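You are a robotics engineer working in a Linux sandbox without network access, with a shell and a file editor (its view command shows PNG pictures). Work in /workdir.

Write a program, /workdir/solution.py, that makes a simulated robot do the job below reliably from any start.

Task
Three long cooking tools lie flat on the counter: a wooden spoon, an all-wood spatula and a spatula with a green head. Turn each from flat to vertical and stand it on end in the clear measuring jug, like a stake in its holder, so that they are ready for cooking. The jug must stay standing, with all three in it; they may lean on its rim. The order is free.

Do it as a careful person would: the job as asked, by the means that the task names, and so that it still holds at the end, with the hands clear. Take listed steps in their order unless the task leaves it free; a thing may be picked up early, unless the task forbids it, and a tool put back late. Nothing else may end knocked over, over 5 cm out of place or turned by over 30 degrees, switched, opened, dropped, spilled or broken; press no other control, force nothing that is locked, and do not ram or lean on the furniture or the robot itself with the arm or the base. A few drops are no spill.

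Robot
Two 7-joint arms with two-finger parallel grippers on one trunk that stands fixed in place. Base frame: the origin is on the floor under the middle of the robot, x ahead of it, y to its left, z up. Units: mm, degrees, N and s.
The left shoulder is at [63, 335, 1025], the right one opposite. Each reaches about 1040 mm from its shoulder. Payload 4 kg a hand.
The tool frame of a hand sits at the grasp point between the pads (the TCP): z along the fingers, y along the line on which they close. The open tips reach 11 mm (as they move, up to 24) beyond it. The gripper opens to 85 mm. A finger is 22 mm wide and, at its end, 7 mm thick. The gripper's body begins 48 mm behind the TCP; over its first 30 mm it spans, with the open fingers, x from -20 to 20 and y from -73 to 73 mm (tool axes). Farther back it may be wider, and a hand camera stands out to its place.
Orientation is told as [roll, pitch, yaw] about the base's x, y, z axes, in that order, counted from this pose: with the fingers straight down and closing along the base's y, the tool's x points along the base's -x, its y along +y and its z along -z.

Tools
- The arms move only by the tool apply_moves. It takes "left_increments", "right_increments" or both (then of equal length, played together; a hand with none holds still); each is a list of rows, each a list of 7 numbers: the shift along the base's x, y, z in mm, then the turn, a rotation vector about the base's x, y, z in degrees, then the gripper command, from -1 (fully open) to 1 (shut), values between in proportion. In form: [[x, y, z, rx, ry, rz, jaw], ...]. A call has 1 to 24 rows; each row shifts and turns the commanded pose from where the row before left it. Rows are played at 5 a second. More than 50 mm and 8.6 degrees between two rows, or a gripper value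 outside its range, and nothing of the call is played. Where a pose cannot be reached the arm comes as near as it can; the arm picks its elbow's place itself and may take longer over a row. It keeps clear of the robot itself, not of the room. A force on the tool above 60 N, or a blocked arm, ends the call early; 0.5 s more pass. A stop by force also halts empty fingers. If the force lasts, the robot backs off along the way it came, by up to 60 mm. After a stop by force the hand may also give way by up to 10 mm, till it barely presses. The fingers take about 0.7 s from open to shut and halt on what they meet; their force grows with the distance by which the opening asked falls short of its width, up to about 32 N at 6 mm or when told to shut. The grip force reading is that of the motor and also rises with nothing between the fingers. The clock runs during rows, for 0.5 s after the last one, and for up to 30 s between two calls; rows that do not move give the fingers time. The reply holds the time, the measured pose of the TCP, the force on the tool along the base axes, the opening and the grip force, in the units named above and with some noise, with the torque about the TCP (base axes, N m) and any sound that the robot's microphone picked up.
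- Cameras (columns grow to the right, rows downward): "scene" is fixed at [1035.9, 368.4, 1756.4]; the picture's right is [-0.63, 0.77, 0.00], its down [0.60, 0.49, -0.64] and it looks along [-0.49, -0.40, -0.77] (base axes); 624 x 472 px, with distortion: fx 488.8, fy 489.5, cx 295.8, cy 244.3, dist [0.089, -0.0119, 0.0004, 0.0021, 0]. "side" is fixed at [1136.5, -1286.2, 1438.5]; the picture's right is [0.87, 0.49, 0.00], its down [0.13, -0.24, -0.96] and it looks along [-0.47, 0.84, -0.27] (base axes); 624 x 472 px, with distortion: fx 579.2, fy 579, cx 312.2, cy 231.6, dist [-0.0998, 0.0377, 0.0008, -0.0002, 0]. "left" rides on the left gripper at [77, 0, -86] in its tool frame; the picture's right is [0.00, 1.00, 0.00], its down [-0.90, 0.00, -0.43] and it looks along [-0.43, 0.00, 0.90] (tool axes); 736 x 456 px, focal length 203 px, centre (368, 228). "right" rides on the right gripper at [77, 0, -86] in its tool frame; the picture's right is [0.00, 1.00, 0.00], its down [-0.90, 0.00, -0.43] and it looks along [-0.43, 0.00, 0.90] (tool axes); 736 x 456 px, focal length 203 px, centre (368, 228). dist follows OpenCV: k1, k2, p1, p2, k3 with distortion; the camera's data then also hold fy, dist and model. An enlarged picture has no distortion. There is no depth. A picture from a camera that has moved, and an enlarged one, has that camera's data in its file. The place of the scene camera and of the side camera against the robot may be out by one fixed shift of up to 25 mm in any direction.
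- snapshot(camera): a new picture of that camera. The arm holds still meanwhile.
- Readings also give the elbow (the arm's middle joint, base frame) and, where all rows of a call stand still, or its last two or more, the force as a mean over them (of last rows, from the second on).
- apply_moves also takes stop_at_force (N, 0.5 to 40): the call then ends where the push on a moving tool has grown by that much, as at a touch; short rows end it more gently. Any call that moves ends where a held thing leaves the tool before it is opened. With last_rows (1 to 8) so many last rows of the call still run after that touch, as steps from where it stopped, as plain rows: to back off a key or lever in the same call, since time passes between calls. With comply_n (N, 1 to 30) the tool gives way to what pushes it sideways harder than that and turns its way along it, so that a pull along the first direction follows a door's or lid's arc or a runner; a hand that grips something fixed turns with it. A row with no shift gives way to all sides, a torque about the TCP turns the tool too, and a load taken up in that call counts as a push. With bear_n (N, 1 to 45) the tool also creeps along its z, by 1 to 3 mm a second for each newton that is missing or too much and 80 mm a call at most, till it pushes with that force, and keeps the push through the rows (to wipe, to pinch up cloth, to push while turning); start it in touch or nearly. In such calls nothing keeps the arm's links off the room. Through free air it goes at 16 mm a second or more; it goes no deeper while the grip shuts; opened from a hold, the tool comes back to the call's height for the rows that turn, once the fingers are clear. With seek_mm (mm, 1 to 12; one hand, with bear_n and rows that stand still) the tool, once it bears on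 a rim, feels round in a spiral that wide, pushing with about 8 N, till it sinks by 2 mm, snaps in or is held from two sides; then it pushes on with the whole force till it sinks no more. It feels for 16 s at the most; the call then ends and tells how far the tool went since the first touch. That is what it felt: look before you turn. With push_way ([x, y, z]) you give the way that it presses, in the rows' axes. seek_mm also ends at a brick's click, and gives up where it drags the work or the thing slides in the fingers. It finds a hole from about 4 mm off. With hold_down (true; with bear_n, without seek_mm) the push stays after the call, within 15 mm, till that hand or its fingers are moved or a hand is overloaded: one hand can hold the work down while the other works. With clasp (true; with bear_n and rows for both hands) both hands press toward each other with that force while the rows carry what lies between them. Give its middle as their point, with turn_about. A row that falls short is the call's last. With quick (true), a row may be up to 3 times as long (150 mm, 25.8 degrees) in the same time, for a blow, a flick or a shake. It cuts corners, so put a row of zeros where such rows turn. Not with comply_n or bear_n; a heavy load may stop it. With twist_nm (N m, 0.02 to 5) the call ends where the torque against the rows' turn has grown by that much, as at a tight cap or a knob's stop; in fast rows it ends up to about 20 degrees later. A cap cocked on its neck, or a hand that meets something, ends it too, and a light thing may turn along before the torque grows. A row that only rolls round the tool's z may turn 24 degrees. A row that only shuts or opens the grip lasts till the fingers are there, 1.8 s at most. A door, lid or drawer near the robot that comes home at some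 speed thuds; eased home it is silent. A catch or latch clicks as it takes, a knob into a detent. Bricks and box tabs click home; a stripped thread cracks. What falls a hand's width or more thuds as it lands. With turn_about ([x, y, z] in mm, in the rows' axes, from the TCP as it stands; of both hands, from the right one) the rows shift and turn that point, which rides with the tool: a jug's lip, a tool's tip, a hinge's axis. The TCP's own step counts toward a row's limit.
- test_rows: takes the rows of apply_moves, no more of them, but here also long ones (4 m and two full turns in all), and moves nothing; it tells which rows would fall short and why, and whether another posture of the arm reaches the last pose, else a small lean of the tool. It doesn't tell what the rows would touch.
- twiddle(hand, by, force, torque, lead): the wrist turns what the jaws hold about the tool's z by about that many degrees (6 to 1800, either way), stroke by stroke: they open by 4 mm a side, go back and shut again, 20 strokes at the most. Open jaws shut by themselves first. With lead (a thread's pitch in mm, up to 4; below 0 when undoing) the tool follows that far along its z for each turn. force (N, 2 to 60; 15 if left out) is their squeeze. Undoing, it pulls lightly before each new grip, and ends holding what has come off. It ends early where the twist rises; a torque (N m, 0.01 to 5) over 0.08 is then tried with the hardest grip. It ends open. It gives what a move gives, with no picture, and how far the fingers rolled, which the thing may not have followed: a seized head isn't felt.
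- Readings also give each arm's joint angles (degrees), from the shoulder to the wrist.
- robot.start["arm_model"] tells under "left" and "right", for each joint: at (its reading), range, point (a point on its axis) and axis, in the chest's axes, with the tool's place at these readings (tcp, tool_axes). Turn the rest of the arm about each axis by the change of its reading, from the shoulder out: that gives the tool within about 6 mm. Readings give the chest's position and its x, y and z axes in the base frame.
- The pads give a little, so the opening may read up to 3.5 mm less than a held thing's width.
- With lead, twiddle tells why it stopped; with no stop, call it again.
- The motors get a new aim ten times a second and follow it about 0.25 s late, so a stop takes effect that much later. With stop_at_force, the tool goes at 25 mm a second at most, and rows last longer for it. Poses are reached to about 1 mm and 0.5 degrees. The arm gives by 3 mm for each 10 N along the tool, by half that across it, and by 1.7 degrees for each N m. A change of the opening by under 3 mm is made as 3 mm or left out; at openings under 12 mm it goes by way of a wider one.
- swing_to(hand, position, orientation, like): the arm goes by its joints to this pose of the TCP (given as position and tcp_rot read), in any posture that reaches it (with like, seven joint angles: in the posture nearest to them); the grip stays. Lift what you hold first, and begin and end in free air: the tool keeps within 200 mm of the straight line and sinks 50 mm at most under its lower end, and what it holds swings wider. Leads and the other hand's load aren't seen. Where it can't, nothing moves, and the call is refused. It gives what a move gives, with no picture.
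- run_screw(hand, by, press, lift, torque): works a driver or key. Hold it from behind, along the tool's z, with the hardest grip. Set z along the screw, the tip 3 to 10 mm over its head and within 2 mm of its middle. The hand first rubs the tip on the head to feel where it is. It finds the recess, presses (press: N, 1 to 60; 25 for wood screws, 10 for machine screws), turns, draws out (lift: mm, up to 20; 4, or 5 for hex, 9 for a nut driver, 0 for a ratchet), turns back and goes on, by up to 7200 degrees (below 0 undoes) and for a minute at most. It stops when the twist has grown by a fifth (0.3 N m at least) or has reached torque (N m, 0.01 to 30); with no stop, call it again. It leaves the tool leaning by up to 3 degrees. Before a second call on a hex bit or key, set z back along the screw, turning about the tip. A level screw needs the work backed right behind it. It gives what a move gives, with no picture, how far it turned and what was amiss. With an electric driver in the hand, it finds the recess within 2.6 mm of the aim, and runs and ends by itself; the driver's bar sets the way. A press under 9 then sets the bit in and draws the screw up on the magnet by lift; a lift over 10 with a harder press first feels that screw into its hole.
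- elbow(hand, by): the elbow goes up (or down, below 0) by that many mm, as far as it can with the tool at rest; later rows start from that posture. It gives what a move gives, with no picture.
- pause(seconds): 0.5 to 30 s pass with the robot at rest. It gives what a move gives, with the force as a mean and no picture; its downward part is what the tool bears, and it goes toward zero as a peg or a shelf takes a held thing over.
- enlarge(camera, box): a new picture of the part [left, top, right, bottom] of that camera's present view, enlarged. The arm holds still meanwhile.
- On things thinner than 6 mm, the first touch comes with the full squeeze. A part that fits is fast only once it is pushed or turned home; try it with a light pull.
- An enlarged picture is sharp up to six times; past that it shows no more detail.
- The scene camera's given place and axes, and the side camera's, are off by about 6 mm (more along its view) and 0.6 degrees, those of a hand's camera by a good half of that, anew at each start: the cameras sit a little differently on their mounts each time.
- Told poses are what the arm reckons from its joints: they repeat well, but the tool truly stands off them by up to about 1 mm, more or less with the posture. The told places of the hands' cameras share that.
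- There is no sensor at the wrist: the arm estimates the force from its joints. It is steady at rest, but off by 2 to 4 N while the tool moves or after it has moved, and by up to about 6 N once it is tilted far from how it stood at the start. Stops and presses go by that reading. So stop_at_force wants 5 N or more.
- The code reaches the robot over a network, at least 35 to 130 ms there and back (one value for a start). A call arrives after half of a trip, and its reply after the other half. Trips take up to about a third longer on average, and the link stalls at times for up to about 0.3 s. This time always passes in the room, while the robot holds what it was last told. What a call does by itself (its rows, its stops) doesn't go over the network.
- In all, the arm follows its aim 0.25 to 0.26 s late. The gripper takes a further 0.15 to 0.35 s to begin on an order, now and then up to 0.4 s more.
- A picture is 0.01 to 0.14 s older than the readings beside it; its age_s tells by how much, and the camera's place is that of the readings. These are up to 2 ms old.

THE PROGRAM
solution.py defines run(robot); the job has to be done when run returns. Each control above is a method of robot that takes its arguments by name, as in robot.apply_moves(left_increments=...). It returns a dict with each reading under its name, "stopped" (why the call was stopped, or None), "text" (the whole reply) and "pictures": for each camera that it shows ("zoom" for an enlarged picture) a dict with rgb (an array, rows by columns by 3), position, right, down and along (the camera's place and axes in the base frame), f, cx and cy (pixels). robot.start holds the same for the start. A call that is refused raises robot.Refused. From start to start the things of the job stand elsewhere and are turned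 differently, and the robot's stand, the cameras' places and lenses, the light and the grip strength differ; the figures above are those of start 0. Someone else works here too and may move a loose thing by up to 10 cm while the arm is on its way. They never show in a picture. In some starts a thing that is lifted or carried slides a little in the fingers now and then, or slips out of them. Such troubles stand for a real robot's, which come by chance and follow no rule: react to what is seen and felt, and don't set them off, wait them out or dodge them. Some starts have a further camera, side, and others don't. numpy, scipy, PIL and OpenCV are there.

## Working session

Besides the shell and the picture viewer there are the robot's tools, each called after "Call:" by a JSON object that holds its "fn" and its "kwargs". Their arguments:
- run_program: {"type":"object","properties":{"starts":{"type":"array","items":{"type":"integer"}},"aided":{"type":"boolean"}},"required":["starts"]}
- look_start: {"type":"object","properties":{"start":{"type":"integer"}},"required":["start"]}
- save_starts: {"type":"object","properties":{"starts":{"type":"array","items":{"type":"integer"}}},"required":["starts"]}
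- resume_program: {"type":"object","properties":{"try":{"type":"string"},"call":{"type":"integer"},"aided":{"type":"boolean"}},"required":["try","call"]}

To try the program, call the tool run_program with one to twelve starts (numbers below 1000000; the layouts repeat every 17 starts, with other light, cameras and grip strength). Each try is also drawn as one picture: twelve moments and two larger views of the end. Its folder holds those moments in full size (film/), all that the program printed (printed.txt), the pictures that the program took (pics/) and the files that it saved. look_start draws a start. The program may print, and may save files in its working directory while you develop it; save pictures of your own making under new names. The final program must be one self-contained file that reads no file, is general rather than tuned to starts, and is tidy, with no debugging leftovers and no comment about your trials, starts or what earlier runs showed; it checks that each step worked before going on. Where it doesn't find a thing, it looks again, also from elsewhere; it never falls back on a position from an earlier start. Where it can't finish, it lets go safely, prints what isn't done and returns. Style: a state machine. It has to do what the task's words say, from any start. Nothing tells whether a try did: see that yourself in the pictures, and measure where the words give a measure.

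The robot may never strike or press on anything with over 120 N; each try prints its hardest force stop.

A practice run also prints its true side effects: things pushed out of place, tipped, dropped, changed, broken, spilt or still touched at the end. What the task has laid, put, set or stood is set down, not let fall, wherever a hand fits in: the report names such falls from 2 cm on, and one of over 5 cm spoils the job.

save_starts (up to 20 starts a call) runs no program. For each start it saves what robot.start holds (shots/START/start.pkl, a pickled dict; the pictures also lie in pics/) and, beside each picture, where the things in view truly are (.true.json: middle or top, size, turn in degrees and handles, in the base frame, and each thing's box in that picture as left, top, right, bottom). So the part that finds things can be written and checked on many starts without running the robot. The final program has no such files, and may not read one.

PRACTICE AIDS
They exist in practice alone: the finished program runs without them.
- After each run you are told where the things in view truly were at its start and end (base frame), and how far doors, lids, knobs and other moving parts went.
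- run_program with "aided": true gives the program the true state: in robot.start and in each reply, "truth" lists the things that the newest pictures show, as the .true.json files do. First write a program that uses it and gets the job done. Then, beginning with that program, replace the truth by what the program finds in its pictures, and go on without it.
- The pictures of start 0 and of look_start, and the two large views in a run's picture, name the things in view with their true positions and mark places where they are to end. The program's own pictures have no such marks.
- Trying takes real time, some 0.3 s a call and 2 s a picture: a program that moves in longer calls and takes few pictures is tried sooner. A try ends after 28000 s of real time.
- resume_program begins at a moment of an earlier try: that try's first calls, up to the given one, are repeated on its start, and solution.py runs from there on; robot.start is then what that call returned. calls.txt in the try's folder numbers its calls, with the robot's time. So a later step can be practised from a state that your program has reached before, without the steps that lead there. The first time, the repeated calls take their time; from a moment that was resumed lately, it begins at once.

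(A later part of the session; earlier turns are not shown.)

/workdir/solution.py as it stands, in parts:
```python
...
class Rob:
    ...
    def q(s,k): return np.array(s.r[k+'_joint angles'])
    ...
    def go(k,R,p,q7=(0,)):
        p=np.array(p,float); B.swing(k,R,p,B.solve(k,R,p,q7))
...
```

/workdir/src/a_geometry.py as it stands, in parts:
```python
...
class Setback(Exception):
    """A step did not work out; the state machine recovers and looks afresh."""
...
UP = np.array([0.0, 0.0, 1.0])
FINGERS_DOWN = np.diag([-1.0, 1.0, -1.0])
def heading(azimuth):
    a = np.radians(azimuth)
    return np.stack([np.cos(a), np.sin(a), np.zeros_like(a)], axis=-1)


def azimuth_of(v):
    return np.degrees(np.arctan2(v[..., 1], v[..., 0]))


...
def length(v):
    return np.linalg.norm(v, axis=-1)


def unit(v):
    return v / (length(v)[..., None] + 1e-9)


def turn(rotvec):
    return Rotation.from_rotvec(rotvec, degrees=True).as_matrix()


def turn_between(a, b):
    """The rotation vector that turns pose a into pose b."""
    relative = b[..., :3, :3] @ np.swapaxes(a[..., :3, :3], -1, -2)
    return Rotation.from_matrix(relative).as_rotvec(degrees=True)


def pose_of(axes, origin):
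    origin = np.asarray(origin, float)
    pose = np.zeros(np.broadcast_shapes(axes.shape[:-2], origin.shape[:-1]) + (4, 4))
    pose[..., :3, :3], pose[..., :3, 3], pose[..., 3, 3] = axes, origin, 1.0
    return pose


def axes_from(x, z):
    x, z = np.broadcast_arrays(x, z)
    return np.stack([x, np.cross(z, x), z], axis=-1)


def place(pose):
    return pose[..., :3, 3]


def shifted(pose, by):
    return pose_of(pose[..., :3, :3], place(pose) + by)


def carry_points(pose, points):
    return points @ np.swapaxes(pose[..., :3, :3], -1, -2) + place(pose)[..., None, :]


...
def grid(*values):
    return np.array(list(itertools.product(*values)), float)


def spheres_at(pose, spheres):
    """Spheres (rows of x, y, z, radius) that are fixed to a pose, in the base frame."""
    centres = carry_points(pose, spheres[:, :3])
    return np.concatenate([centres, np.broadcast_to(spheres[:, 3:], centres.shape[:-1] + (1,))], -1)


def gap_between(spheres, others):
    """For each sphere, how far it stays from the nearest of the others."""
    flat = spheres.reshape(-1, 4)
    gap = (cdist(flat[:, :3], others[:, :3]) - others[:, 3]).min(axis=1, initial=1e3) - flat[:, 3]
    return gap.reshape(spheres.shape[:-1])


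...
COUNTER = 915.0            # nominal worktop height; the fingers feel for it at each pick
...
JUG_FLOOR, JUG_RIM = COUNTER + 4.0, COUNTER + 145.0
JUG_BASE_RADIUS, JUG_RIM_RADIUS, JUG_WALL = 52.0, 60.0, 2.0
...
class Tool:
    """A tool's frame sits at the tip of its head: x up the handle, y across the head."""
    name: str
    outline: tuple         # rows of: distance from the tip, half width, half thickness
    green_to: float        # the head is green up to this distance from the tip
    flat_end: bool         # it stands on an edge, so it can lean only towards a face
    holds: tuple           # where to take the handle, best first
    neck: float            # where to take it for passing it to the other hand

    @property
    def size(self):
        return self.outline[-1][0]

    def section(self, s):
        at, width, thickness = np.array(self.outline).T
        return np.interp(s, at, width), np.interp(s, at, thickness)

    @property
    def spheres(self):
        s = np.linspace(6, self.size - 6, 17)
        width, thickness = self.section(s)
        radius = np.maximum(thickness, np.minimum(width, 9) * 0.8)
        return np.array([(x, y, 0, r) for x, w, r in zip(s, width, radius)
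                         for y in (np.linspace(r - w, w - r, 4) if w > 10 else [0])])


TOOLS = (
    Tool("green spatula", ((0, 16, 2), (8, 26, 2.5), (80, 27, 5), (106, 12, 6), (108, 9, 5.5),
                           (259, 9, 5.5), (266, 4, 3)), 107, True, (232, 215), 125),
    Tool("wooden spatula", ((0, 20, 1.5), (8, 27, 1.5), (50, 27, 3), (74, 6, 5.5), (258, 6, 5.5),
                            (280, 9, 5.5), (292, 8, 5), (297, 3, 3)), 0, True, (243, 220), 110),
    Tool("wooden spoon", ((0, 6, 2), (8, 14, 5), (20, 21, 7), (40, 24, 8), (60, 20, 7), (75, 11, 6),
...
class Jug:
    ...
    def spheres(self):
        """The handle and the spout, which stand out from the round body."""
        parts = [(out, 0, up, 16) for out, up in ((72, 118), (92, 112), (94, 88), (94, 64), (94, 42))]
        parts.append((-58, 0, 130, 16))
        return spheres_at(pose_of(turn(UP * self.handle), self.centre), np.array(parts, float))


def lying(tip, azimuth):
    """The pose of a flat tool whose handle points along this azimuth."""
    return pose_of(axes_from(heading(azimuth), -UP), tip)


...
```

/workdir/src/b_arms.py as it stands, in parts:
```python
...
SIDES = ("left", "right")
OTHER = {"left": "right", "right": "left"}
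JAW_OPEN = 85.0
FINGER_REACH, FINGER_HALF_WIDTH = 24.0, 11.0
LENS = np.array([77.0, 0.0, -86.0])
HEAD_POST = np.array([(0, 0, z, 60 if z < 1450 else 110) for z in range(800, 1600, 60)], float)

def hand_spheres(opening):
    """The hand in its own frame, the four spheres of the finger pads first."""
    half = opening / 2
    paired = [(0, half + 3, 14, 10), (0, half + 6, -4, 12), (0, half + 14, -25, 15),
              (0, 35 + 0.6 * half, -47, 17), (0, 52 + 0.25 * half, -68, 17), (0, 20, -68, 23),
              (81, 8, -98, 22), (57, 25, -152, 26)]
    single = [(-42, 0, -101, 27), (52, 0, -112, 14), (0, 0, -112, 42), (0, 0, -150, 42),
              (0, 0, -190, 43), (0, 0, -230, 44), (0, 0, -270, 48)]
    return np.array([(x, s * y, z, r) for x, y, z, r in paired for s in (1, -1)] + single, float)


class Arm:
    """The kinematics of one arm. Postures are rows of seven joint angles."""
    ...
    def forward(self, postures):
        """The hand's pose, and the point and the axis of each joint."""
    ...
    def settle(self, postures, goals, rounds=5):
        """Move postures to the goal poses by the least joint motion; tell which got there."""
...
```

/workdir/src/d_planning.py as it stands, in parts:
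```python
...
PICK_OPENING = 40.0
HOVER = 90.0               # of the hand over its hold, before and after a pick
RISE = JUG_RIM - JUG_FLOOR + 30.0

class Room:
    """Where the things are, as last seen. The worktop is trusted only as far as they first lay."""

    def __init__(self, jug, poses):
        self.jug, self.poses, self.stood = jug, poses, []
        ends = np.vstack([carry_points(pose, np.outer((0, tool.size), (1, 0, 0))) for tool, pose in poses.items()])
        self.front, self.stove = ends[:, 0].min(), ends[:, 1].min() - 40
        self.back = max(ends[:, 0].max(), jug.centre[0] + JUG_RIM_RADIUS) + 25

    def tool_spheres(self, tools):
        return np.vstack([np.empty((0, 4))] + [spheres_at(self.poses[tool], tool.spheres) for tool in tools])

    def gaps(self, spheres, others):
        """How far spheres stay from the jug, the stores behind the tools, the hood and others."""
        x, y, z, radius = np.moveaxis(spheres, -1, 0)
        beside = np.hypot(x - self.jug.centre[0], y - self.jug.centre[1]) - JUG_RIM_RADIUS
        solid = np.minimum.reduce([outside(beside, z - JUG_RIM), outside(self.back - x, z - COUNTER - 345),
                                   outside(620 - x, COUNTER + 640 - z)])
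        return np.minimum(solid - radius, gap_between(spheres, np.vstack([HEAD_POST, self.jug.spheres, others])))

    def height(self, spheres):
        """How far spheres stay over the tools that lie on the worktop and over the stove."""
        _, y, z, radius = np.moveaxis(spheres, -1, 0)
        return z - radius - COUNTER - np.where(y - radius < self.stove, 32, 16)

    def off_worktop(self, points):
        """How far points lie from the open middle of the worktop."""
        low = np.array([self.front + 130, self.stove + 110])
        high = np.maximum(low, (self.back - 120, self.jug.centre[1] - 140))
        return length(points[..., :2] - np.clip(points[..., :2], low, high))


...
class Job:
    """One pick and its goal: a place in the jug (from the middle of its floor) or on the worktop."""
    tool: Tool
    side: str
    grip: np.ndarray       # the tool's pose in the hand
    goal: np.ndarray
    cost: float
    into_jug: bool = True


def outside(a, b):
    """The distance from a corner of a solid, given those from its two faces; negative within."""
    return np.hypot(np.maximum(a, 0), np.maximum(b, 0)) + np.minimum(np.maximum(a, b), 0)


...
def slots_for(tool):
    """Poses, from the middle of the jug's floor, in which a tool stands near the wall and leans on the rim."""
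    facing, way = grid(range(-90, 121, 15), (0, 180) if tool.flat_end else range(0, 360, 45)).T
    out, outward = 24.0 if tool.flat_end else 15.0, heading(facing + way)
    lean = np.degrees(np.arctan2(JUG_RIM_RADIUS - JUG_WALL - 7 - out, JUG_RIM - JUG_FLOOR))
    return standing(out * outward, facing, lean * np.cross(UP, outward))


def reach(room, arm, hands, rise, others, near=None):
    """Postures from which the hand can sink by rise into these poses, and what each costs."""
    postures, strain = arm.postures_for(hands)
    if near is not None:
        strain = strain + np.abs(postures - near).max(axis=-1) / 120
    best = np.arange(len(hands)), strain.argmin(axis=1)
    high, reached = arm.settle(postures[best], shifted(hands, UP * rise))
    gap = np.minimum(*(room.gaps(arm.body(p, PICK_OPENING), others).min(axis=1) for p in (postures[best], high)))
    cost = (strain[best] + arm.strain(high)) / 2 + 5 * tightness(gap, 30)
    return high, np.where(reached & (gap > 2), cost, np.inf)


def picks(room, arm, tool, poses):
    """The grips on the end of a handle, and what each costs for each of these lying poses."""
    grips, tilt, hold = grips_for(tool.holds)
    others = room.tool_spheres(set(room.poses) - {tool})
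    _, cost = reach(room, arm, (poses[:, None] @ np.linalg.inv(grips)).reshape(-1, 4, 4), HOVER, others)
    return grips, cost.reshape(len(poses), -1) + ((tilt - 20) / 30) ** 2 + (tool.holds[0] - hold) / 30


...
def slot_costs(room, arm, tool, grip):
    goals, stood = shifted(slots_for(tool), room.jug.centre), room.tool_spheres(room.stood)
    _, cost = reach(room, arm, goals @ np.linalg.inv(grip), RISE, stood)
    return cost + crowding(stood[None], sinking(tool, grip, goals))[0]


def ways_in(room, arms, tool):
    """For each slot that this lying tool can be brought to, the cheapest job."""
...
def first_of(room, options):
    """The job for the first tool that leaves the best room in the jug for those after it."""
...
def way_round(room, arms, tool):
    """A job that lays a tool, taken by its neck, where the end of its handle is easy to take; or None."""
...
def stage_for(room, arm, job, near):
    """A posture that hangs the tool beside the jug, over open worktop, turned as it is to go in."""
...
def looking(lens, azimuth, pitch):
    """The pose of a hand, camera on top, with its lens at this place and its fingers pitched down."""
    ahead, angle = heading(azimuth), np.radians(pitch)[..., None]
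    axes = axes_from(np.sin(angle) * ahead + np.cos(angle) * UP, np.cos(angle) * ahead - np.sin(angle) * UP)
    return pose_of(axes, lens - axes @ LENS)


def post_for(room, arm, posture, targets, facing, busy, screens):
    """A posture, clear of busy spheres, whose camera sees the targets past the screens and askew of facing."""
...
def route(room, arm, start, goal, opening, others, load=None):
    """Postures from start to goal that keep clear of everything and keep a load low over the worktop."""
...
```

```bash
cd /workdir; python - <<'E'
import pickle,numpy as np
L=pickle.load(open('runs/006_start0/log.pkl','rb'))
for tag,c,p,t,r in L: print(tag,c,p['rgb'].shape,p['f'],p['cx'],p['cy'],[k for k in p])
for s in range(17):
    st=pickle.load(open(f'shots/{s}/start.pkl','rb'))
    print(s,[(k,p['rgb'].shape[:2],p['f'],p['cx'],p['cy']) for k,p in st['pictures'].items() if k in('left','right')])
print(st['arm_model']['left']['range'])
import json
print(json.load(open('shots/0/pics/000_scene.true.json'))['things'][:3])
L=pickle.load(open('runs/003_start10/log.pkl','rb'))
for tag,c,p,t,r in L[-3:]: print(tag,c,[x for x in t if 'sp' in x['name']])
E
sed -n 1,80p exp1.py
```

```text
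room left (456, 736, 3) 203.0 368.0 228.0 ['position', 'right', 'down', 'along', 'f', 'cx', 'cy', 'age_s', 'rgb']
room right (456, 736, 3) 203.0 368.0 228.0 ['position', 'right', 'down', 'along', 'f', 'cx', 'cy', 'age_s', 'rgb']
side left (456, 736, 3) 203.0 368.0 228.0 ['position', 'right', 'down', 'along', 'f', 'cx', 'cy', 'age_s', 'rgb']
side zoom (456, 736, 3) 342.9 254.8 334.4 ['position', 'right', 'down', 'along', 'f', 'cx', 'cy', 'age_s', 'rgb']
top12 zoom (456, 736, 3) 342.9 254.8 334.4 ['position', 'right', 'down', 'along', 'f', 'cx', 'cy', 'age_s', 'rgb']
top40 zoom (456, 736, 3) 342.9 254.8 334.4 ['position', 'right', 'down', 'along', 'f', 'cx', 'cy', 'age_s', 'rgb']
top85 zoom (456, 736, 3) 342.9 254.8 334.4 ['position', 'right', 'down', 'along', 'f', 'cx', 'cy', 'age_s', 'rgb']
jug left (456, 736, 3) 203.0 368.0 228.0 ['position', 'right', 'down', 'along', 'f', 'cx', 'cy', 'age_s', 'rgb']
jug zoom (456, 736, 3) 402.5 373.9 253.8 ['position', 'right', 'down', 'along', 'f', 'cx', 'cy', 'age_s', 'rgb']
0 [('right', (456, 736), 203.0, 368.0, 228.0), ('left', (456, 736), 203.0, 368.0, 228.0)]
1 [('right', (456, 736), 203.0, 368.0, 228.0), ('left', (456, 736), 203.0, 368.0, 228.0)]
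2 [('right', (456, 736), 203.0, 368.0, 228.0), ('left', (456, 736), 203.0, 368.0, 228.0)]
3 [('right', (456, 736), 203.0, 368.0, 228.0), ('left', (456, 736), 203.0, 368.0, 228.0)]
4 [('right', (456, 736), 203.0, 368.0, 228.0), ('left', (456, 736), 203.0, 368.0, 228.0)]
5 [('right', (456, 736), 203.0, 368.0, 228.0), ('left', (456, 736), 203.0, 368.0, 228.0)]
6 [('right', (456, 736), 203.0, 368.0, 228.0), ('left', (456, 736), 203.0, 368.0, 228.0)]
7 [('right', (456, 736), 203.0, 368.0, 228.0), ('left', (456, 736), 203.0, 368.0, 228.0)]
8 [('right', (456, 736), 203.0, 368.0, 228.0), ('left', (456, 736), 203.0, 368.0, 228.0)]
9 [('right', (456, 736), 203.0, 368.0, 228.0), ('left', (456, 736), 203.0, 368.0, 228.0)]
10 [('right', (456, 736), 203.0, 368.0, 228.0), ('left', (456, 736), 203.0, 368.0, 228.0)]
11 [('right', (456, 736), 203.0, 368.0, 228.0), ('left', (456, 736), 203.0, 368.0, 228.0)]
12 [('right', (456, 736), 203.0, 368.0, 228.0), ('left', (456, 736), 203.0, 368.0, 228.0)]
13 [('right', (456, 736), 203.0, 368.0, 228.0), ('left', (456, 736), 203.0, 368.0, 228.0)]
14 [('right', (456, 736), 203.0, 368.0, 228.0), ('left', (456, 736), 203.0, 368.0, 228.0)]
15 [('right', (456, 736), 203.0, 368.0, 228.0), ('left', (456, 736), 203.0, 368.0, 228.0)]
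16 [('right', (456, 736), 203.0, 368.0, 228.0), ('left', (456, 736), 203.0, 368.0, 228.0)]
[[-175.0, 175.0], [-126.0, 126.0], [-175.0, 175.0], [2.0, 145.0], [-175.0, 175.0], [-117.0, 117.0], [-175.0, 175.0]]
[{'name': 'wooden spoon', 'centre': [702.0, -208.0, 923.0], 'size': [299.0, 48.0, 16.0], 'yaw': -176.0, 'tilt': 0, 'foot_top_z': [915.0, 931.0], 'handles': [[761.0, -204.0, 921.0]], 'box': [122, 220, 227, 317]}, {'name': 'measuring jug', 'top': [712.0, 219.0, 919.0], 'size': [72.0, 72.0], 'yaw': -155.0}, {'name': 'wooden spatula', 'centre': [792.0, -60.0, 921.0], 'size': [297.0, 57.0, 11.0], 'yaw': 0.0, 'tilt': 0, 'foot_top_z': [915.0, 926.0], 'handles': [[731.0, -60.0, 921.0]], 'box': [122, 283, 250, 403]}]
left right [{'name': 'wooden spoon', 'centre': [697.0, 176.0, 1062.0], 'size': [299.0, 48.0, 16.0], 'yaw': -7.0, 'tilt': 103, 'foot_top_z': [914.0, 1211.0], 'handles': [[679.0, 179.0, 1119.0]]}, {'name': 'wooden spatula', 'centre': [783.0, 195.0, 1066.0], 'size': [297.0, 57.0, 11.0], 'yaw': -132.0, 'tilt': 83, 'foot_top_z': [918.0, 1215.0], 'handles': [[788.0, 201.0, 1127.0]]}, {'name': 'silicone spatula', 'centre': [690.0, 50.0, 921.0], 'size': [266.0, 54.0, 13.0], 'yaw': -1.0, 'tilt': 8, 'foot_top_z': [911.0, 932.0], 'handles': [[641.0, 51.0, 922.0]]}]
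left side [{'name': 'wooden spoon', 'centre': [697.0, 176.0, 1062.0], 'size': [299.0, 48.0, 16.0], 'yaw': -7.0, 'tilt': 103, 'foot_top_z': [914.0, 1211.0], 'handles': [[679.0, 179.0, 1119.0]]}, {'name': 'wooden spatula', 'centre': [783.0, 195.0, 1066.0], 'size': [297.0, 57.0, 11.0], 'yaw': -132.0, 'tilt': 83, 'foot_top_z': [918.0, 1215.0], 'handles': [[788.0, 201.0, 1127.0]]}, {'name': 'silicone spatula', 'centre': [690.0, 50.0, 921.0], 'size': [266.0, 54.0, 13.0], 'yaw': -1.0, 'tilt': 8, 'foot_top_z': [911.0, 932.0], 'handles': [[641.0, 51.0, 922.0]]}]
end left [{'name': 'wooden spoon', 'centre': [697.0, 176.0, 1062.0], 'size': [299.0, 48.0, 16.0], 'yaw': -7.0, 'tilt': 103, 'foot_top_z': [914.0, 1211.0], 'handles': [[679.0, 179.0, 1119.0]]}, {'name': 'wooden spatula', 'centre': [783.0, 195.0, 1066.0], 'size': [297.0, 57.0, 11.0], 'yaw': -132.0, 'tilt': 83, 'foot_top_z': [918.0, 1215.0], 'handles': [[788.0, 201.0, 1127.0]]}, {'name': 'silicone spatula', 'centre': [690.0, 50.0, 921.0], 'size': [266.0, 54.0, 13.0], 'yaw': -1.0, 'tilt': 8, 'foot_top_z': [911.0, 932.0], 'handles': [[641.0, 51.0, 922.0]]}]
import pickle
np.set_printoptions(precision=1,suppress=True,linewidth=150)
TOP=915.
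LEN={'wooden spoon':299,'wooden spatula':297,'silicone spatula':266}
class Rob:
    def __init__(s,robot):
        s.robot=robot; s.r=robot.start; s.arm={k:Arm(robot.start,k) for k in('left','right')}
        s.jaw={'left':-1,'right':-1}; s.truth={}; s.upd(robot.start); s.log=[]
        s.cmd={k:s.pose(k) for k in s.arm}
    def upd(s,r):
        for t in r.get('truth',[]): s.truth[t['name']+('_top' if 'top' in t else '')]=t
        if 'left_position' in r: s.r=r
        if r.get('stopped'): print('STOPPED',r['stopped'])
        return r
    def pose(s,k): return from_rpy(s.r[k+'_tcp_rot']),np.array(s.r[k+'_position'])
    def q(s,k): return np.array(s.r[k+'_joint angles'])
    def snap(s,c,tag=''):
        r=s.upd(s.robot.snapshot(camera=c)); s.log.append((tag,c,r['pictures'][c],r.get('truth'),{k:s.r[k] for k in s.r if k not in('pictures','truth','text')})); return r
    def follow(s,k,poses,step=40,turn=8,chunk=24,**kw):
        R,p=s.pose(k); rows=[]
        for R1,p1 in poses:
            v=rotvec(R1@R.T); n=int(max(1,np.ceil(max(np.linalg.norm(p1-p)/step,np.linalg.norm(v)/turn))))
            rows+=[[*((p1-p)/n),*(v/n),s.jaw[k]]]*n; R,p=R1,p1
        for i in range(0,len(rows),chunk):
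            r=s.upd(s.robot.apply_moves(**{k+'_increments':[list(map(float,x)) for x in rows[i:i+chunk]]},**kw))
            print('   t',r['time_s'],k,s.pose(k)[1],s.q(k),'F',r[k+'_force'],'w',r[k+'_gripper_width'],r[k+'_finger_force'],[ (a,b) for a,b in r.items() if 'sound' in a or 'short' in a or 'hear' in a])
            if r['stopped']: break
        Rn,pn=s.pose(k); print('   err',pn-p,rotvec(Rn@R.T))
        return r
    def grip(s,k,w):
        s.jaw[k]=1-2*w/85
        r=s.upd(s.robot.apply_moves(**{k+'_increments':[[0,0,0,0,0,0,s.jaw[k]]]})); print('grip',r[k+'_gripper_width'],r[k+'_finger_force'],r[k+'_force'],r[k+'_position'],r['time_s'])
    def solve(s,k,R,p,q7s=(0,150,-150)):
        a=s.arm[k]; w=p-310*R[:,2]-a.pt[1]; az=np.degrees(np.arctan2(w[1],w[0]))*(1 if k=='right' else -1)
        seeds=np.array([[az,25,0,60,0,q6,q7] for q7 in q7s for q6 in (70,20,-20)])
        q,e=a.ik(R,p,seeds,it=60,margin=6)
        c=e*100+((q-[az,25,0,60,0,40,0])**2@[1,1,1,0,.5,.1,.1])**.5
        i=np.argmin(c); print('  ik',k,q[i],e[i]); return q[i]
    def joint_path(s,k,q1,n=12):
        q0=s.q(k); R,p,_,_=s.arm[k].fk(np.linspace(q0,q1,n+1)[1:]); return list(zip(R,p))
    def swing(s,k,R,p,q):
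        r=s.upd(s.robot.swing_to(hand=k,position=list(map(float,p)),orientation=list(map(float,to_rpy(R))),like=list(map(float,q)))); print('swing',r['time_s'],s.q(k),q)
def frame(z,x): return np.stack([x,np.cross(z,x),z],1)
def facing(az,pitch):
    d=heading(az); f=np.radians(pitch); return frame(np.cos(f)*d-np.sin(f)*UP,np.sin(f)*d+np.cos(f)*UP)
def do(B,name,k,a,g,az,lean_az,b,obs):
    t=B.truth[name]; u=heading(t['yaw']); L=LEN[name]; c=np.array(t['centre']); c[2]=TOP+6
    J=np.array(B.truth['measuring jug_top']['top'])
    ar=np.radians(a); R=frame(np.sin(ar)*u-np.cos(ar)*UP,-np.cos(ar)*u-np.sin(ar)*UP)
    kk=(24*np.cos(ar)+11*abs(np.sin(ar))+.7-6)/np.cos(ar)
    tip=c+u*L/2; p=tip-g*u-kk*R[:,2]
    print('=====',name,k,a,g)
    q=B.solve(k,R,p+UP*130); B.jaw[k]=1-2*40/85
    B.follow(k,B.joint_path(k,q)[:-1]+[(R,p+UP*130)])
    B.snap(k,'pre'); print(B.truth[name])
    B.follow(k,[(R,p+UP*12)])
    B.follow(k,[(R,p-UP*5)],step=2,stop_at_force=6)
    z=B.pose(k)[1][2]; print('touch z',z,'planned',p[2])
    p[2]=z+2.5
    B.follow(k,[(R,p)]); B.grip(k,0)
    Rg,pg=B.pose(k); tip_h=Rg.T@(tip-pg); u_h=Rg.T@u
    B.follow(k,[(R,p+UP*130-np.array([20,0,0]))],step=20)
    B.snap(k,'lift'); print(B.truth[name])
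    Rv=facing(az,a); foot=J+b*heading(lean_az)
    pv=foot+UP*165-Rv@tip_h
    back=pv-heading(az)*60+UP*30
    q=B.solve(k,Rv,back,(0,))
    B.follow(k,B.joint_path(k,q)[:-1]+[(Rv,back)],chunk=8)
    B.follow(k,[(Rv,pv)])
    B.snap(obs,'hang'); B.snap('side','hang'); print(B.truth[name],'planned tip',pv+Rv@tip_h)
    th=np.degrees(np.arctan((49-b)/141)); Rl=rot(np.cross(UP,heading(lean_az))*th)@Rv
    B.follow(k,[(Rv,foot+UP*60-Rv@tip_h),(Rl,foot+UP*10-Rl@tip_h)],step=15,turn=3)
    B.follow(k,[(Rl,foot-UP*3-Rl@tip_h)],step=2,stop_at_force=6)
    B.snap(obs,'down'); print(B.truth[name])
    B.grip(k,35)
    R,p=B.pose(k); B.follow(k,[(R,p-R[:,2]*70),(R,p-R[:,2]*70-heading(az)*100+UP*40)],step=20)
    B.snap(obs,'left'); B.snap(k,'left'); B.snap('side','left'); print(B.truth[name]); print(B.truth['measuring jug'])
def watch(B,k,az):
    J=np.array(B.truth['measuring jug_top']['top']); R=facing(az,20); p=J-heading(az)*260; p[2]=1190
    B.jaw[k]=-1; q=B.solve(k,R,p,(0,)); B.follow(k,B.joint_path(k,q)[:-1]+[(R,p)])
```

```bash
cd /workdir; python - <<'E'
p='/workdir/src/d_planning.py'
s=open(p).read()
old=s[s.index('class Room:'):s.index('    def height(self')]
new='''class Room:
    """Where the things are, as last seen. Until they are seen, the whole worktop counts as taken."""

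    def __init__(self):
        self.jug, self.poses, self.stood = None, {}, []
        self.front, self.back, self.stove = None, 570.0, 0.0

    def mark_out(self):
        """Trust the worktop to be free as far as the things reach that lie on it."""
        ends = np.vstack([carry_points(pose, tool.ends) for tool, pose in self.poses.items()])
        self.front, self.stove = ends[:, 0].min(), ends[:, 1].min() - 40
        self.back = max(ends[:, 0].max(), self.jug.centre[0] + JUG_RIM_RADIUS) + 25

    def tool_spheres(self, tools):
        return np.vstack([np.empty((0, 4))] + [spheres_at(self.poses[tool], tool.spheres) for tool in tools])

    def gaps(self, spheres, others):
        """How far spheres stay from the stores behind the tools, the hood, the jug and others."""
        x, y, z, radius = np.moveaxis(spheres, -1, 0)
        solid = np.minimum(outside(self.back - x, z - COUNTER - 345), outside(620 - x, COUNTER + 640 - z))
        if self.jug:
            beside = np.hypot(x - self.jug.centre[0], y - self.jug.centre[1]) - JUG_RIM_RADIUS
            solid = np.minimum(solid, outside(beside, z - JUG_RIM))
            others = np.vstack([self.jug.spheres, others])
        return np.minimum(solid - radius, gap_between(spheres, np.vstack([HEAD_POST, others])))

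'''
s=s.replace(old,new)
s=s.replace('''    gap = np.minimum(*(room.gaps(arm.body(p, PICK_OPENING), others).min(axis=1) for p in (postures[best], high)))
''','''    low = arm.body(postures[best], PICK_OPENING)
    gap = np.hstack([room.gaps(np.hstack([low, arm.body(high, PICK_OPENING)]), others),
                     room.height(low[:, FINGER_SPHERES:])]).min(axis=1)
''')
s=s.replace('''    return grips, cost.reshape(len(poses), -1) + ((tilt - 20) / 30) ** 2 + (tool.holds[0] - hold) / 30
''','''    across = np.maximum(0, -place(poses)[:, 1:2] * np.sign(arm.shoulder[1]))
    return grips, cost.reshape(len(poses), -1) + ((tilt - 20) / 30) ** 2 + (tool.holds[0] - hold) / 30 + across / 150
''')
open(p,'w').write(s)
p='/workdir/src/b_arms.py'
s=open(p).read()
s=s.replace('''FINGER_REACH, FINGER_HALF_WIDTH = 24.0, 11.0
''','''FINGER_REACH, FINGER_HALF_WIDTH = 24.0, 11.0
FINGER_SPHERES = 6
''').replace('the four spheres of the finger pads first','the spheres of the fingers first')
open(p,'w').write(s)
p='/workdir/src/a_geometry.py'
s=open(p).read()
s=s.replace('''    def section(self, s):''','''    @property
    def ends(self):
        return np.array([(0, 0, 0), (self.size, 0, 0)], float)

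    def section(self, s):''')
open(p,'w').write(s)
E
cat > src/c_vision.py <<'E'


# -------------------------------------------------------------------------------------- vision

def camera_pose(picture):
    return pose_of(np.column_stack([picture[axis] for axis in ("right", "down", "along")]), picture["position"])


def project(picture, pose, points):
    """The pixels at which a camera with this picture's lens, at this pose, sees points."""
    x, y, z = np.moveaxis((points - place(pose)) @ pose[:3, :3], -1, 0)
    x, y = x / np.maximum(z, 1), y / np.maximum(z, 1)
    if picture.get("dist") is not None:
        k1, k2, p1, p2, k3 = picture["dist"]
        r2 = np.minimum(x * x + y * y, 1.5)
        bulge = 1 + r2 * (k1 + r2 * (k2 + r2 * k3))
        x, y = x * bulge + 2 * p1 * x * y + p2 * (r2 + 2 * x * x), y * bulge + p1 * (r2 + 2 * y * y) + 2 * p2 * x * y
    return np.stack([picture["f"] * x + picture["cx"], picture.get("fy", picture["f"]) * y + picture["cy"]], axis=-1)
E
cat > src/e_body.py <<'E'


# ----------------------------------------------------------------------------------- the robot

class Body:
    """The robot and its latest readings. A move that is refused or cut short raises Setback."""

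    def __init__(self, robot):
        self.robot, self.readings = robot, dict(robot.start)
        self.arms = {side: Arm(robot.start, side) for side in SIDES}
        self.asked = dict.fromkeys(SIDES, JAW_OPEN)
        self.mounts = {side: np.linalg.inv(self.pose(side)) @ camera_pose(robot.start["pictures"][side])
                       for side in SIDES}

    def pose(self, side):
        axes = Rotation.from_euler("xyz", self.readings[side + "_tcp_rot"], degrees=True).as_matrix()
        return pose_of(axes @ FINGERS_DOWN, self.readings[side + "_position"])

    def posture(self, side):
        return np.array(self.readings[side + "_joint angles"])

    def opening(self, side):
        return self.readings[side + "_gripper_width"]

    def holds(self, side):
        return self.asked[side] == 0 and self.opening(side) > 4

    def spheres(self, side):
        return self.arms[side].body(self.posture(side)[None], self.opening(side))[0]

    def order(self, control, **arguments):
        try:
            reply = getattr(self.robot, control)(**arguments)
        except self.robot.Refused as refusal:
            raise Setback(f"{control} was refused: {refusal}") from refusal
        self.readings.update(reply)
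        return reply

    def play(self, side, steps, feel=None):
        """Play rows; tell whether they ended at a touch, which is allowed only with feel (N)."""
        held, jaw = self.holds(side), 1 - 2 * self.asked[side] / JAW_OPEN
        rows = [[*map(float, step), jaw] for step in steps]
        for first in range(0, len(rows), 24):
            stopped = self.order("apply_moves", **{side + "_increments": rows[first:first + 24]},
                                 **({"stop_at_force": feel} if feel else {}))["stopped"]
            if held and self.asked[side] == 0 and not self.holds(side):
                raise Setback("the tool slipped out of the fingers")
            if stopped and not (feel and "as much as was asked" in stopped):
                raise Setback(stopped)
            if stopped:
                return True
        return False

    def slide(self, side, goal, stride=25.0, feel=None):
        """Move the hand in a straight line, by stride a row; tell whether it stopped at a touch."""
        now = self.pose(side)
        change = np.append(place(goal) - place(now), turn_between(now, goal))
        count = int(max(length(change[:3]) / stride, length(change[3:]) / 5)) + 1
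        touched = self.play(side, [change / count] * count, feel)
        if not touched and length(place(goal) - place(self.pose(side))) > 6:
            raise Setback("the hand fell short of its goal")
        return touched

    def move_by(self, side, shift, stride=25.0, feel=None):
        return self.slide(side, shifted(self.pose(side), shift), stride, feel)

    def set_jaws(self, side, opening):
        if opening != self.asked[side]:
            self.asked[side] = opening
            self.play(side, np.zeros((1, 6)))

    def follow(self, side, postures):
        """Swing the arm through postures, in legs short enough for it to keep to their line."""
        held = self.holds(side)
        for end in postures:
            legs = int(np.abs(end - self.posture(side)).max() / 60) + 1
            way = np.linspace(self.posture(side), end, legs + 1)[1:]
            for posture, pose in zip(way, self.arms[side].forward(way)[0]):
                angles = Rotation.from_matrix(pose[:3, :3] @ FINGERS_DOWN).as_euler("xyz", degrees=True)
                stopped = self.order("swing_to", hand=side, position=place(pose).tolist(),
                                     orientation=angles.tolist(), like=posture.tolist())["stopped"]
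                if held and not self.holds(side):
                    raise Setback("the tool slipped out of the fingers")
                if stopped or length(place(pose) - place(self.pose(side))) > 10:
                    raise Setback(stopped or "the arm fell short of its goal")

    def look(self, camera, at=None):
        """A view through a camera; that of a hand may be enlarged to hold the given points."""
        if at is None:
            picture = self.order("snapshot", camera=camera)["pictures"][camera]
        else:
            whole = self.robot.start["pictures"][camera]
            pixels, size = project(whole, self.pose(camera) @ self.mounts[camera], at), whole["rgb"].shape[1::-1]
            low = np.clip(pixels.min(axis=0) - 8, 0, np.subtract(size, 80))
            box = np.append(low, np.clip(pixels.max(axis=0) + 8, low + 80, size))
            picture = self.order("enlarge", camera=camera, box=box.astype(int).tolist())["pictures"]["zoom"]
        return View(picture, np.vstack([self.spheres(side) for side in SIDES]))
E
cat > src/f_machine.py <<'E'


# ----------------------------------------------------------------------------- the state machine

LOOKOUTS = (                # for each hand: the place of its lens, its azimuth and its pitch
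    {"left": ((500, 170, 1370), -5, 65), "right": ((500, -150, 1370), 5, 65)},
    {"left": ((560, 360, 1350), -45, 60), "right": ((560, -330, 1350), 45, 60)},
    {"left": ((400, 120, 1290), 0, 50), "right": ((400, -200, 1290), 0, 50)},
)
MOST_SETBACKS = 14
TOUCH, BUMP = 6.0, 10.0     # N


class Machine:
    """Each state is a method that does one step, checks it and returns the next state."""

    def __init__(self, robot):
        self.body, self.room = Body(robot), Room()
        self.job = self.origin = None
        self.setbacks = self.surveys = 0

    def run(self):
        state = self.survey
        while state:
            try:
                state = state()
            except Setback as setback:
                print(f"Setback in {state.__name__}: {setback}")
                self.setbacks += 1
                state = self.recover if self.setbacks <= MOST_SETBACKS else self.report

    # The states.

    def survey(self):
        """Find the jug and the tools, from other places too if one is missing."""
        body, room = self.body, self.room
        for lookout in LOOKOUTS:
            self.go_to_lookout(lookout)
            views = [body.look(side, WORKTOP) for side in SIDES] + [body.look("scene")]
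            jug = find_jug(views)
            if jug:
                room.jug = jug
                room.poses, room.stood = find_tools(views, jug, room.poses)
                if len(room.poses) == len(TOOLS):
                    break
        if not room.jug or not room.poses:
            raise Setback("the jug or the tools were not found")
        if room.front is None:
            room.mark_out()
        return self.choose

    def choose(self):
        """Decide on the next tool, the hand and the hold for it, and its place in the jug."""
        room, arms = self.room, self.body.arms
        waiting = [tool for tool in TOOLS if tool in room.poses and tool not in room.stood]
        if not waiting:
            return self.withdraw
        options = [jobs for jobs in (ways_in(room, arms, tool) for tool in waiting) if jobs]
        if options:
            self.job = first_of(room, options)
            return self.approach
        for tool in waiting:
            self.job = way_round(room, arms, tool)
            if self.job:
                return self.approach
        raise Setback("no tool can be reached")

    def approach(self):
        """Post the other hand where it can watch, and bring the open hand over the tool."""
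        body, room, job = self.body, self.room, self.job
        arm, watcher = body.arms[job.side], OTHER[job.side]
        self.origin = room.poses[job.tool]
        hover = self.posture_over(self.origin, HOVER)
        goal = shifted(job.goal, room.jug.centre if job.into_jug else 0)
        over = self.posture_over(goal, RISE if job.into_jug else HOVER, hover)
        self.stage = stage_for(room, arm, job, over) if job.into_jug else over
        low = arm.settle(over[None], (goal @ np.linalg.inv(job.grip))[None])[0][0]
        busy = arm.body(np.array([hover, (hover + self.stage) / 2, self.stage, over, low]), PICK_OPENING, job.load)
        staged = arm.forward(self.stage[None])[0][0] @ job.grip
        targets = np.vstack([carry_points(np.array([staged, goal, shifted(goal, UP * RISE)]), job.tool.ends)
                             .reshape(-1, 3), room.jug.centre])
        screens = busy[2:4, FINGER_SPHERES:-len(job.load)].reshape(-1, 4)
        self.travel(watcher, post_for(room, body.arms[watcher], body.posture(watcher), targets,
                                      azimuth_of(goal[:3, 2]), np.vstack([*busy, body.spheres(job.side)]), screens))
        body.set_jaws(job.side, PICK_OPENING)
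        self.travel(job.side, hover)
        return self.grasp

    def grasp(self):
        """Sink the fingers round the handle till they feel the worktop, look once more, and shut."""
        body, job = self.body, self.job
        if self.see_lying() > 25:
            return self.choose
        self.carry_way = self.way(job.side, self.stage, job.load)
        hold = self.origin @ np.linalg.inv(job.grip)
        body.slide(job.side, shifted(hold, UP * 45))
        touched = (body.slide(job.side, shifted(hold, UP * 8), feel=BUMP)
                   or body.slide(job.side, shifted(hold, UP * -9), stride=2, feel=TOUCH))
        if touched:
            body.move_by(job.side, UP * 2)
        else:
            body.slide(job.side, hold)
        if self.see_lying() > 6:
            body.move_by(job.side, UP * HOVER)
            return self.grasp
        job.grip = np.linalg.inv(body.pose(job.side)) @ self.origin
        job.grip[1, 3] = 0
        body.set_jaws(job.side, 0)
        if not 7 < body.opening(job.side) < 22:
            width = body.opening(job.side)
            body.set_jaws(job.side, PICK_OPENING)
            raise Setback(f"the fingers shut to {width:.0f} mm, which is no handle")
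        return self.carry

    def carry(self):
        """Lift the tool and take it to the jug, turning it head down on the way."""
        self.body.move_by(self.job.side, UP * HOVER, stride=15)
        self.body.follow(self.job.side, self.carry_way)
        if not self.job.into_jug:
            self.origin = self.job.goal
            return self.lay_down
        return self.aim

    def aim(self):
        """See how the tool hangs in the fingers and where the jug is, and bring the one over the other."""
        body, room, job = self.body, self.room, self.job
        self.see_hanging()
        self.see_jug()
        slots = slots_for(job.tool)
        costs = slot_costs(room, body.arms[job.side], job.tool, job.grip) + length(turn_between(slots, job.goal)) / 10
        if np.isinf(costs.min()):
            raise Setback("no way into the jug with this hold")
        job.goal = slots[costs.argmin()]
        self.travel(job.side, self.posture_over(shifted(job.goal, room.jug.centre), RISE, body.posture(job.side)),
                    job.load)
        return self.insert

    def insert(self):
        """Lower the tool into the jug, looking on the way, till it stands on the floor."""
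        body, room, job = self.body, self.room, self.job
        for height in (RISE - 70, 25):
            self.see_hanging()
            if self.see_jug() > 20:
                body.slide(job.side, self.hand_at(RISE, place(body.pose(job.side))))
                return self.aim
            body.slide(job.side, self.hand_at(self.foot_height()), stride=8)
            if body.slide(job.side, self.hand_at(height), feel=BUMP):
                raise Setback("the tool met something on its way down")
        if not body.slide(job.side, self.hand_at(-20), stride=2, feel=TOUCH):
            raise Setback("the tool did not meet the floor of the jug")
        return self.release

    def release(self):
        """Let go, draw back, and see that the tool stands in the jug."""
        body, room, job = self.body, self.room, self.job
        room.poses[job.tool] = body.pose(job.side) @ job.grip
        room.stood.append(job.tool)
        body.set_jaws(job.side, PICK_OPENING)
        body.move_by(job.side, -75 * body.pose(job.side)[:3, 2], stride=15)
        self.see_jug()
        views = [body.look(side, room.jug.box(310)) for side in SIDES]
        for tool in room.stood:
            pose = find_standing(tool, views, room.jug, room.poses[tool])
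            if pose is None:
                raise Setback(f"the {tool.name} is not seen standing")
            room.poses[tool] = pose
        return self.choose

    def lay_down(self):
        """Set the held tool flat on the worktop and let go."""
        body, job = self.body, self.job
        hold = self.origin @ np.linalg.inv(job.grip)
        self.travel(job.side, self.posture_over(self.origin, HOVER, body.posture(job.side)), job.load)
        body.slide(job.side, shifted(hold, UP * 15), stride=15)
        body.slide(job.side, shifted(hold, UP * -4), stride=2, feel=TOUCH)
        body.set_jaws(job.side, PICK_OPENING)
        body.move_by(job.side, UP * HOVER)
        return self.survey

    def recover(self):
        """Get the hands out of whatever they are in, and lay down a tool that is still held."""
        body, job = self.body, self.job
        if job is None:
            return self.survey
        if body.holds(job.side):
            body.move_by(job.side, UP * np.clip(RISE - self.foot_height(), 0, RISE))
            return self.lay_down
        body.set_jaws(job.side, PICK_OPENING)
        body.move_by(job.side, UP * np.clip(COUNTER + HOVER + 20 - place(body.pose(job.side))[2], 0, HOVER))
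        return self.survey

    def withdraw(self):
        """Take the hands away and look the result over."""
        self.survey()
        return self.choose if set(self.room.poses) - set(self.room.stood) else self.report

    def report(self):
        missing = [tool.name for tool in TOOLS if tool not in self.room.stood]
        print("Not standing in the jug: " + ", ".join(missing) if missing else "All three tools stand in the jug.")

    # Moving.

    def way(self, side, goal, load=None):
        body, room = self.body, self.room
        others = np.vstack([body.spheres(OTHER[side]), room.tool_spheres(room.stood)])
        return route(room, body.arms[side], body.posture(side), goal, body.opening(side), others, load)

    def travel(self, side, goal, load=None):
        self.body.follow(side, self.way(side, goal, load))

    def go_to_lookout(self, lookout):
        body, room = self.body, self.room
        for side in sorted(SIDES, key=lambda s: place(body.pose(s))[1] * np.sign(body.arms[s].shoulder[1])):
            lens, azimuth, pitch = lookout[side]
            hand = looking(np.array([lens], float), np.array([azimuth]), np.array([pitch]))
            body.set_jaws(side, JAW_OPEN if side != getattr(self.job, "side", None) else body.asked[side])
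            (posture,), (cost,) = reach(room, body.arms[side], hand, 0, room.tool_spheres(room.stood))
            if np.isfinite(cost):
                self.travel(side, posture)

    def posture_over(self, pose, rise, near=None):
        """The posture in which the job's hand would hold its tool this far over a pose."""
        room, job = self.room, self.job
        (posture,), (cost,) = reach(room, self.body.arms[job.side], (pose @ np.linalg.inv(job.grip))[None], rise,
                                    room.tool_spheres(room.stood), near)
        if np.isinf(cost):
            raise Setback("the hand cannot get there")
        return posture

    def hand_at(self, height, over=None):
        """The hand's pose that holds the tool this high over its slot, or over another place."""
        hand = shifted(self.job.goal, self.room.jug.centre + UP * height) @ np.linalg.inv(self.job.grip)
        if over is not None:
            hand[:2, 3] = over[:2]
        return hand

    def foot_height(self):
        return place(self.body.pose(self.job.side) @ self.job.grip)[2] - JUG_FLOOR

    # Looking.

    def see_lying(self):
        """Look at the job's tool from the working hand; tell how far its handle is from where it was."""
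        job, before = self.job, self.origin
        near = carry_points(before, grid((0, job.tool.size), (-60, 60), (0,)) + ((-30, 0, 0),) * 2 + ((0, 0, 0),) * 2 if False else grid((-30, job.tool.size + 40), (-60, 60), (0,)))
        pose = find_lying(job.tool, [self.body.look(job.side, near)], before)
        if pose is None:
            raise Setback(f"the {job.tool.name} is not where it was")
        self.origin = self.room.poses[job.tool] = pose
        handle = np.array([(job.tool.neck, 0, 0), (job.tool.holds[0], 0, 0)])
        return length(carry_points(pose, handle) - carry_points(before, handle)).max()

    def see_hanging(self):
        body, job = self.body, self.job
        hand = body.pose(job.side)
        near = carry_points(hand @ job.grip, grid((-30, job.tool.size + 20), (-40, 40), (-70, 70)))
        grip = find_held(job.tool, body.look(OTHER[job.side], near), hand, job.grip)
        if grip is None:
            raise Setback(f"the {job.tool.name} is not seen in the hand")
        job.grip = grip

    def see_jug(self):
        """Look at the jug from the watching hand; tell how far it is from where it was."""
        room = self.room
        jug = find_jug([self.body.look(OTHER[self.job.side], room.jug.box(160))], room.jug)
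        if jug is None:
            raise Setback("the jug is not where it was")
        shift = jug.centre - room.jug.centre
        room.jug = jug
        room.poses.update({tool: shifted(room.poses[tool], shift) for tool in room.stood})
        return length(shift)


def run(robot):
    warnings.filterwarnings("ignore", "Gimbal lock")
    Machine(robot).run()
E
python - <<'E'
p='/workdir/src/f_machine.py'
s=open(p).read()
s=s.replace("grid((0, job.tool.size), (-60, 60), (0,)) + ((-30, 0, 0),) * 2 + ((0, 0, 0),) * 2 if False else ","")
open(p,'w').write(s)
p='/workdir/src/d_planning.py'
s=open(p).read()
s=s.replace('''    into_jug: bool = True

''','''    into_jug: bool = True

    @property
    def load(self):
        return spheres_at(self.grip, self.tool.spheres)

''')
open(p,'w').write(s)
p='/workdir/src/a_geometry.py'
s=open(p).read()
s=s.replace('''        return spheres_at(pose_of(turn(UP * self.handle), self.centre), np.array(parts, float))
''','''        return spheres_at(pose_of(turn(UP * self.handle), self.centre), np.array(parts, float))

    def box(self, height):
        """Points round the jug and what stands in it up to this height."""
        return self.centre + np.vstack([95 * heading(np.arange(0, 360, 45)) + UP * z for z in (0, height)])
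''')
open(p,'w').write(s)
E
cat > x_log.py <<'E'


# ---- dev: logging
import pickle, time
np.set_printoptions(precision=0, suppress=True, linewidth=170)
NAMES={'green spatula':'silicone spatula','wooden spatula':'wooden spatula','wooden spoon':'wooden spoon'}
TRUTH={}; LOG=[]; STATE=['']; TRACE=open('trace.txt','w')
def note(*a): print(*a,file=TRACE,flush=True)
def absorb(r):
    for t in r.get('truth') or []: TRUTH[t['name']+('_top' if 'top' in t else '')]=t
_order=Body.order
def order(self,control,**kw):
    r=_order(self,control,**kw); absorb(r)
    if control in('snapshot','enlarge'):
        p=dict(list(r['pictures'].values())[0]); rgb=p.pop('rgb'); p['png']=cv2.imencode('.png',rgb)[1]
        m=MACHINE[0]
        LOG.append(dict(state=STATE[0],camera=kw['camera'],picture=p,truth=dict(TRUTH),fresh=[t['name'] for t in r.get('truth') or []],
            hands={s:self.pose(s) for s in SIDES},postures={s:self.posture(s) for s in SIDES},openings={s:self.opening(s) for s in SIDES},
            job=m.job and dict(tool=m.job.tool.name,side=m.job.side,grip=m.job.grip.copy(),goal=m.job.goal.copy()),
            poses={t.name:q.copy() for t,q in m.room.poses.items()},stood=[t.name for t in m.room.stood],jug=m.room.jug and (m.room.jug.centre.copy(),m.room.jug.handle),caller=__import__('sys')._getframe(2).f_code.co_name))
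        note('      pic',len(LOG)-1,kw)
    else:
        s=kw.get('hand') or [k for k in SIDES if k+'_increments' in kw][0]
        note('     ',control,s,r['time_s'],place(self.pose(s)),self.posture(s),'off',np.abs(self.posture(s)-kw['like']).max().round() if 'like' in kw else len(kw[s+'_increments']),'F',r[s+'_force'],'w',r[s+'_gripper_width'],r['stopped'] or '',r.get('heard') or '')
    return r
Body.order=order
MACHINE=[]
def traced(name):
    f=getattr(Machine,name)
    def g(self):
        STATE[0]=name; note(name.upper(),self.body.readings['time_s'])
        try: r=f(self)
        except Setback as e: note('  SETBACK',e); raise
        if name=='choose' and self.job and r==self.approach:
            j=self.job; a=np.degrees(np.arctan2(-j.grip[2,0],j.grip[0,0]))
            t=f"{j.tool.name} {j.side} a={a:.0f} g={np.linalg.inv(j.grip)[0,3]:.0f} facing={azimuth_of(j.goal[:3,2]):.0f} lean={azimuth_of(j.goal[:3,0]):.0f} cost={j.cost:.1f} {'' if j.into_jug else 'TURN'}"
            note('  ',t); print(t)
        return r
    g.__name__=name; setattr(Machine,name,g)
for _n in 'survey choose approach grasp carry aim insert release lay_down recover withdraw report'.split(): traced(_n)
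def run(robot):
    warnings.filterwarnings("ignore", "Gimbal lock")
    absorb(robot.start); m=Machine(robot); MACHINE.append(m)
    try: m.run()
    finally:
        pickle.dump(LOG,open('log.pkl','wb')); print('t',m.body.readings['time_s'])
E
cat > x_truth.py <<'E'


# ---- dev: truth instead of vision
WORKTOP=grid((430,1000),(-330,380),(COUNTER,))
class View:
    def __init__(self,p,s): pass
def true_axis(tool):
    t=TRUTH[NAMES[tool.name]]; c=np.array(t['centre']); h=np.array(t['handles'][0])
    if t['foot_top_z'][1]-t['foot_top_z'][0]<25:
        u=-heading(t['yaw']); c[2]=max(921,h[2]-1)
    else: u=unit(h-c)
    return c-u*tool.size/2,u
def find_jug(views,near=None):
    j=TRUTH.get('measuring jug_top'); return j and Jug(np.array(j['top']),j['yaw'])
def find_lying(tool,views,near):
    tip,u=true_axis(tool); return lying(tip,azimuth_of(u))
def find_standing(tool,views,jug,near):
    tip,u=true_axis(tool)
    if u[2]<0.6: return None
    z=near[:3,2] if near is not None else np.array([1.,0,0]); z=unit(z-u*(z@u)); return pose_of(axes_from(u,z),tip)
def find_tools(views,jug,poses):
    out={}; stood=[]
    for tool in TOOLS:
        if NAMES[tool.name] not in TRUTH: continue
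        tip,u=true_axis(tool)
        if tip[2]<850: continue
        if abs(u[2])>0.6: out[tool]=find_standing(tool,views,jug,poses.get(tool)); stood.append(tool)
        else: out[tool]=find_lying(tool,views,None)
    return out,stood
def find_held(tool,view,hand,grip):
    t=TRUTH[NAMES[tool.name]]; c=carry_points(np.linalg.inv(hand),np.array([t['centre']]))[0]
    h=carry_points(np.linalg.inv(hand),np.array(t['handles']))[0]
    pivot=np.array([0,0,19.]); u=unit((pivot-c)*(1,0,1)); a=np.degrees(np.arctan2(-u[2],u[0]))
    g=pose_of(turn([0,a,0]),c*(1,0,1)-u*tool.size/2)
    note('   held',tool.name,'a',round(a,1),'was',np.degrees(np.arctan2(-grip[2,0],grip[0,0])).round(1),'tip',place(g),'was',place(grip),'c',c,'h',h)
    return g
E
cat > build.sh <<'E'
#!/bin/bash
cd /workdir
case "$1" in
 truth) cat src/*.py x_truth.py x_log.py > solution.py;;
 log) cat src/*.py x_log.py > solution.py;;
 *) cat src/*.py > solution.py;;
esac
python -m py_compile solution.py && wc -l solution.py
E
chmod +x build.sh; ./build.sh truth
```

```text
1019 solution.py
```

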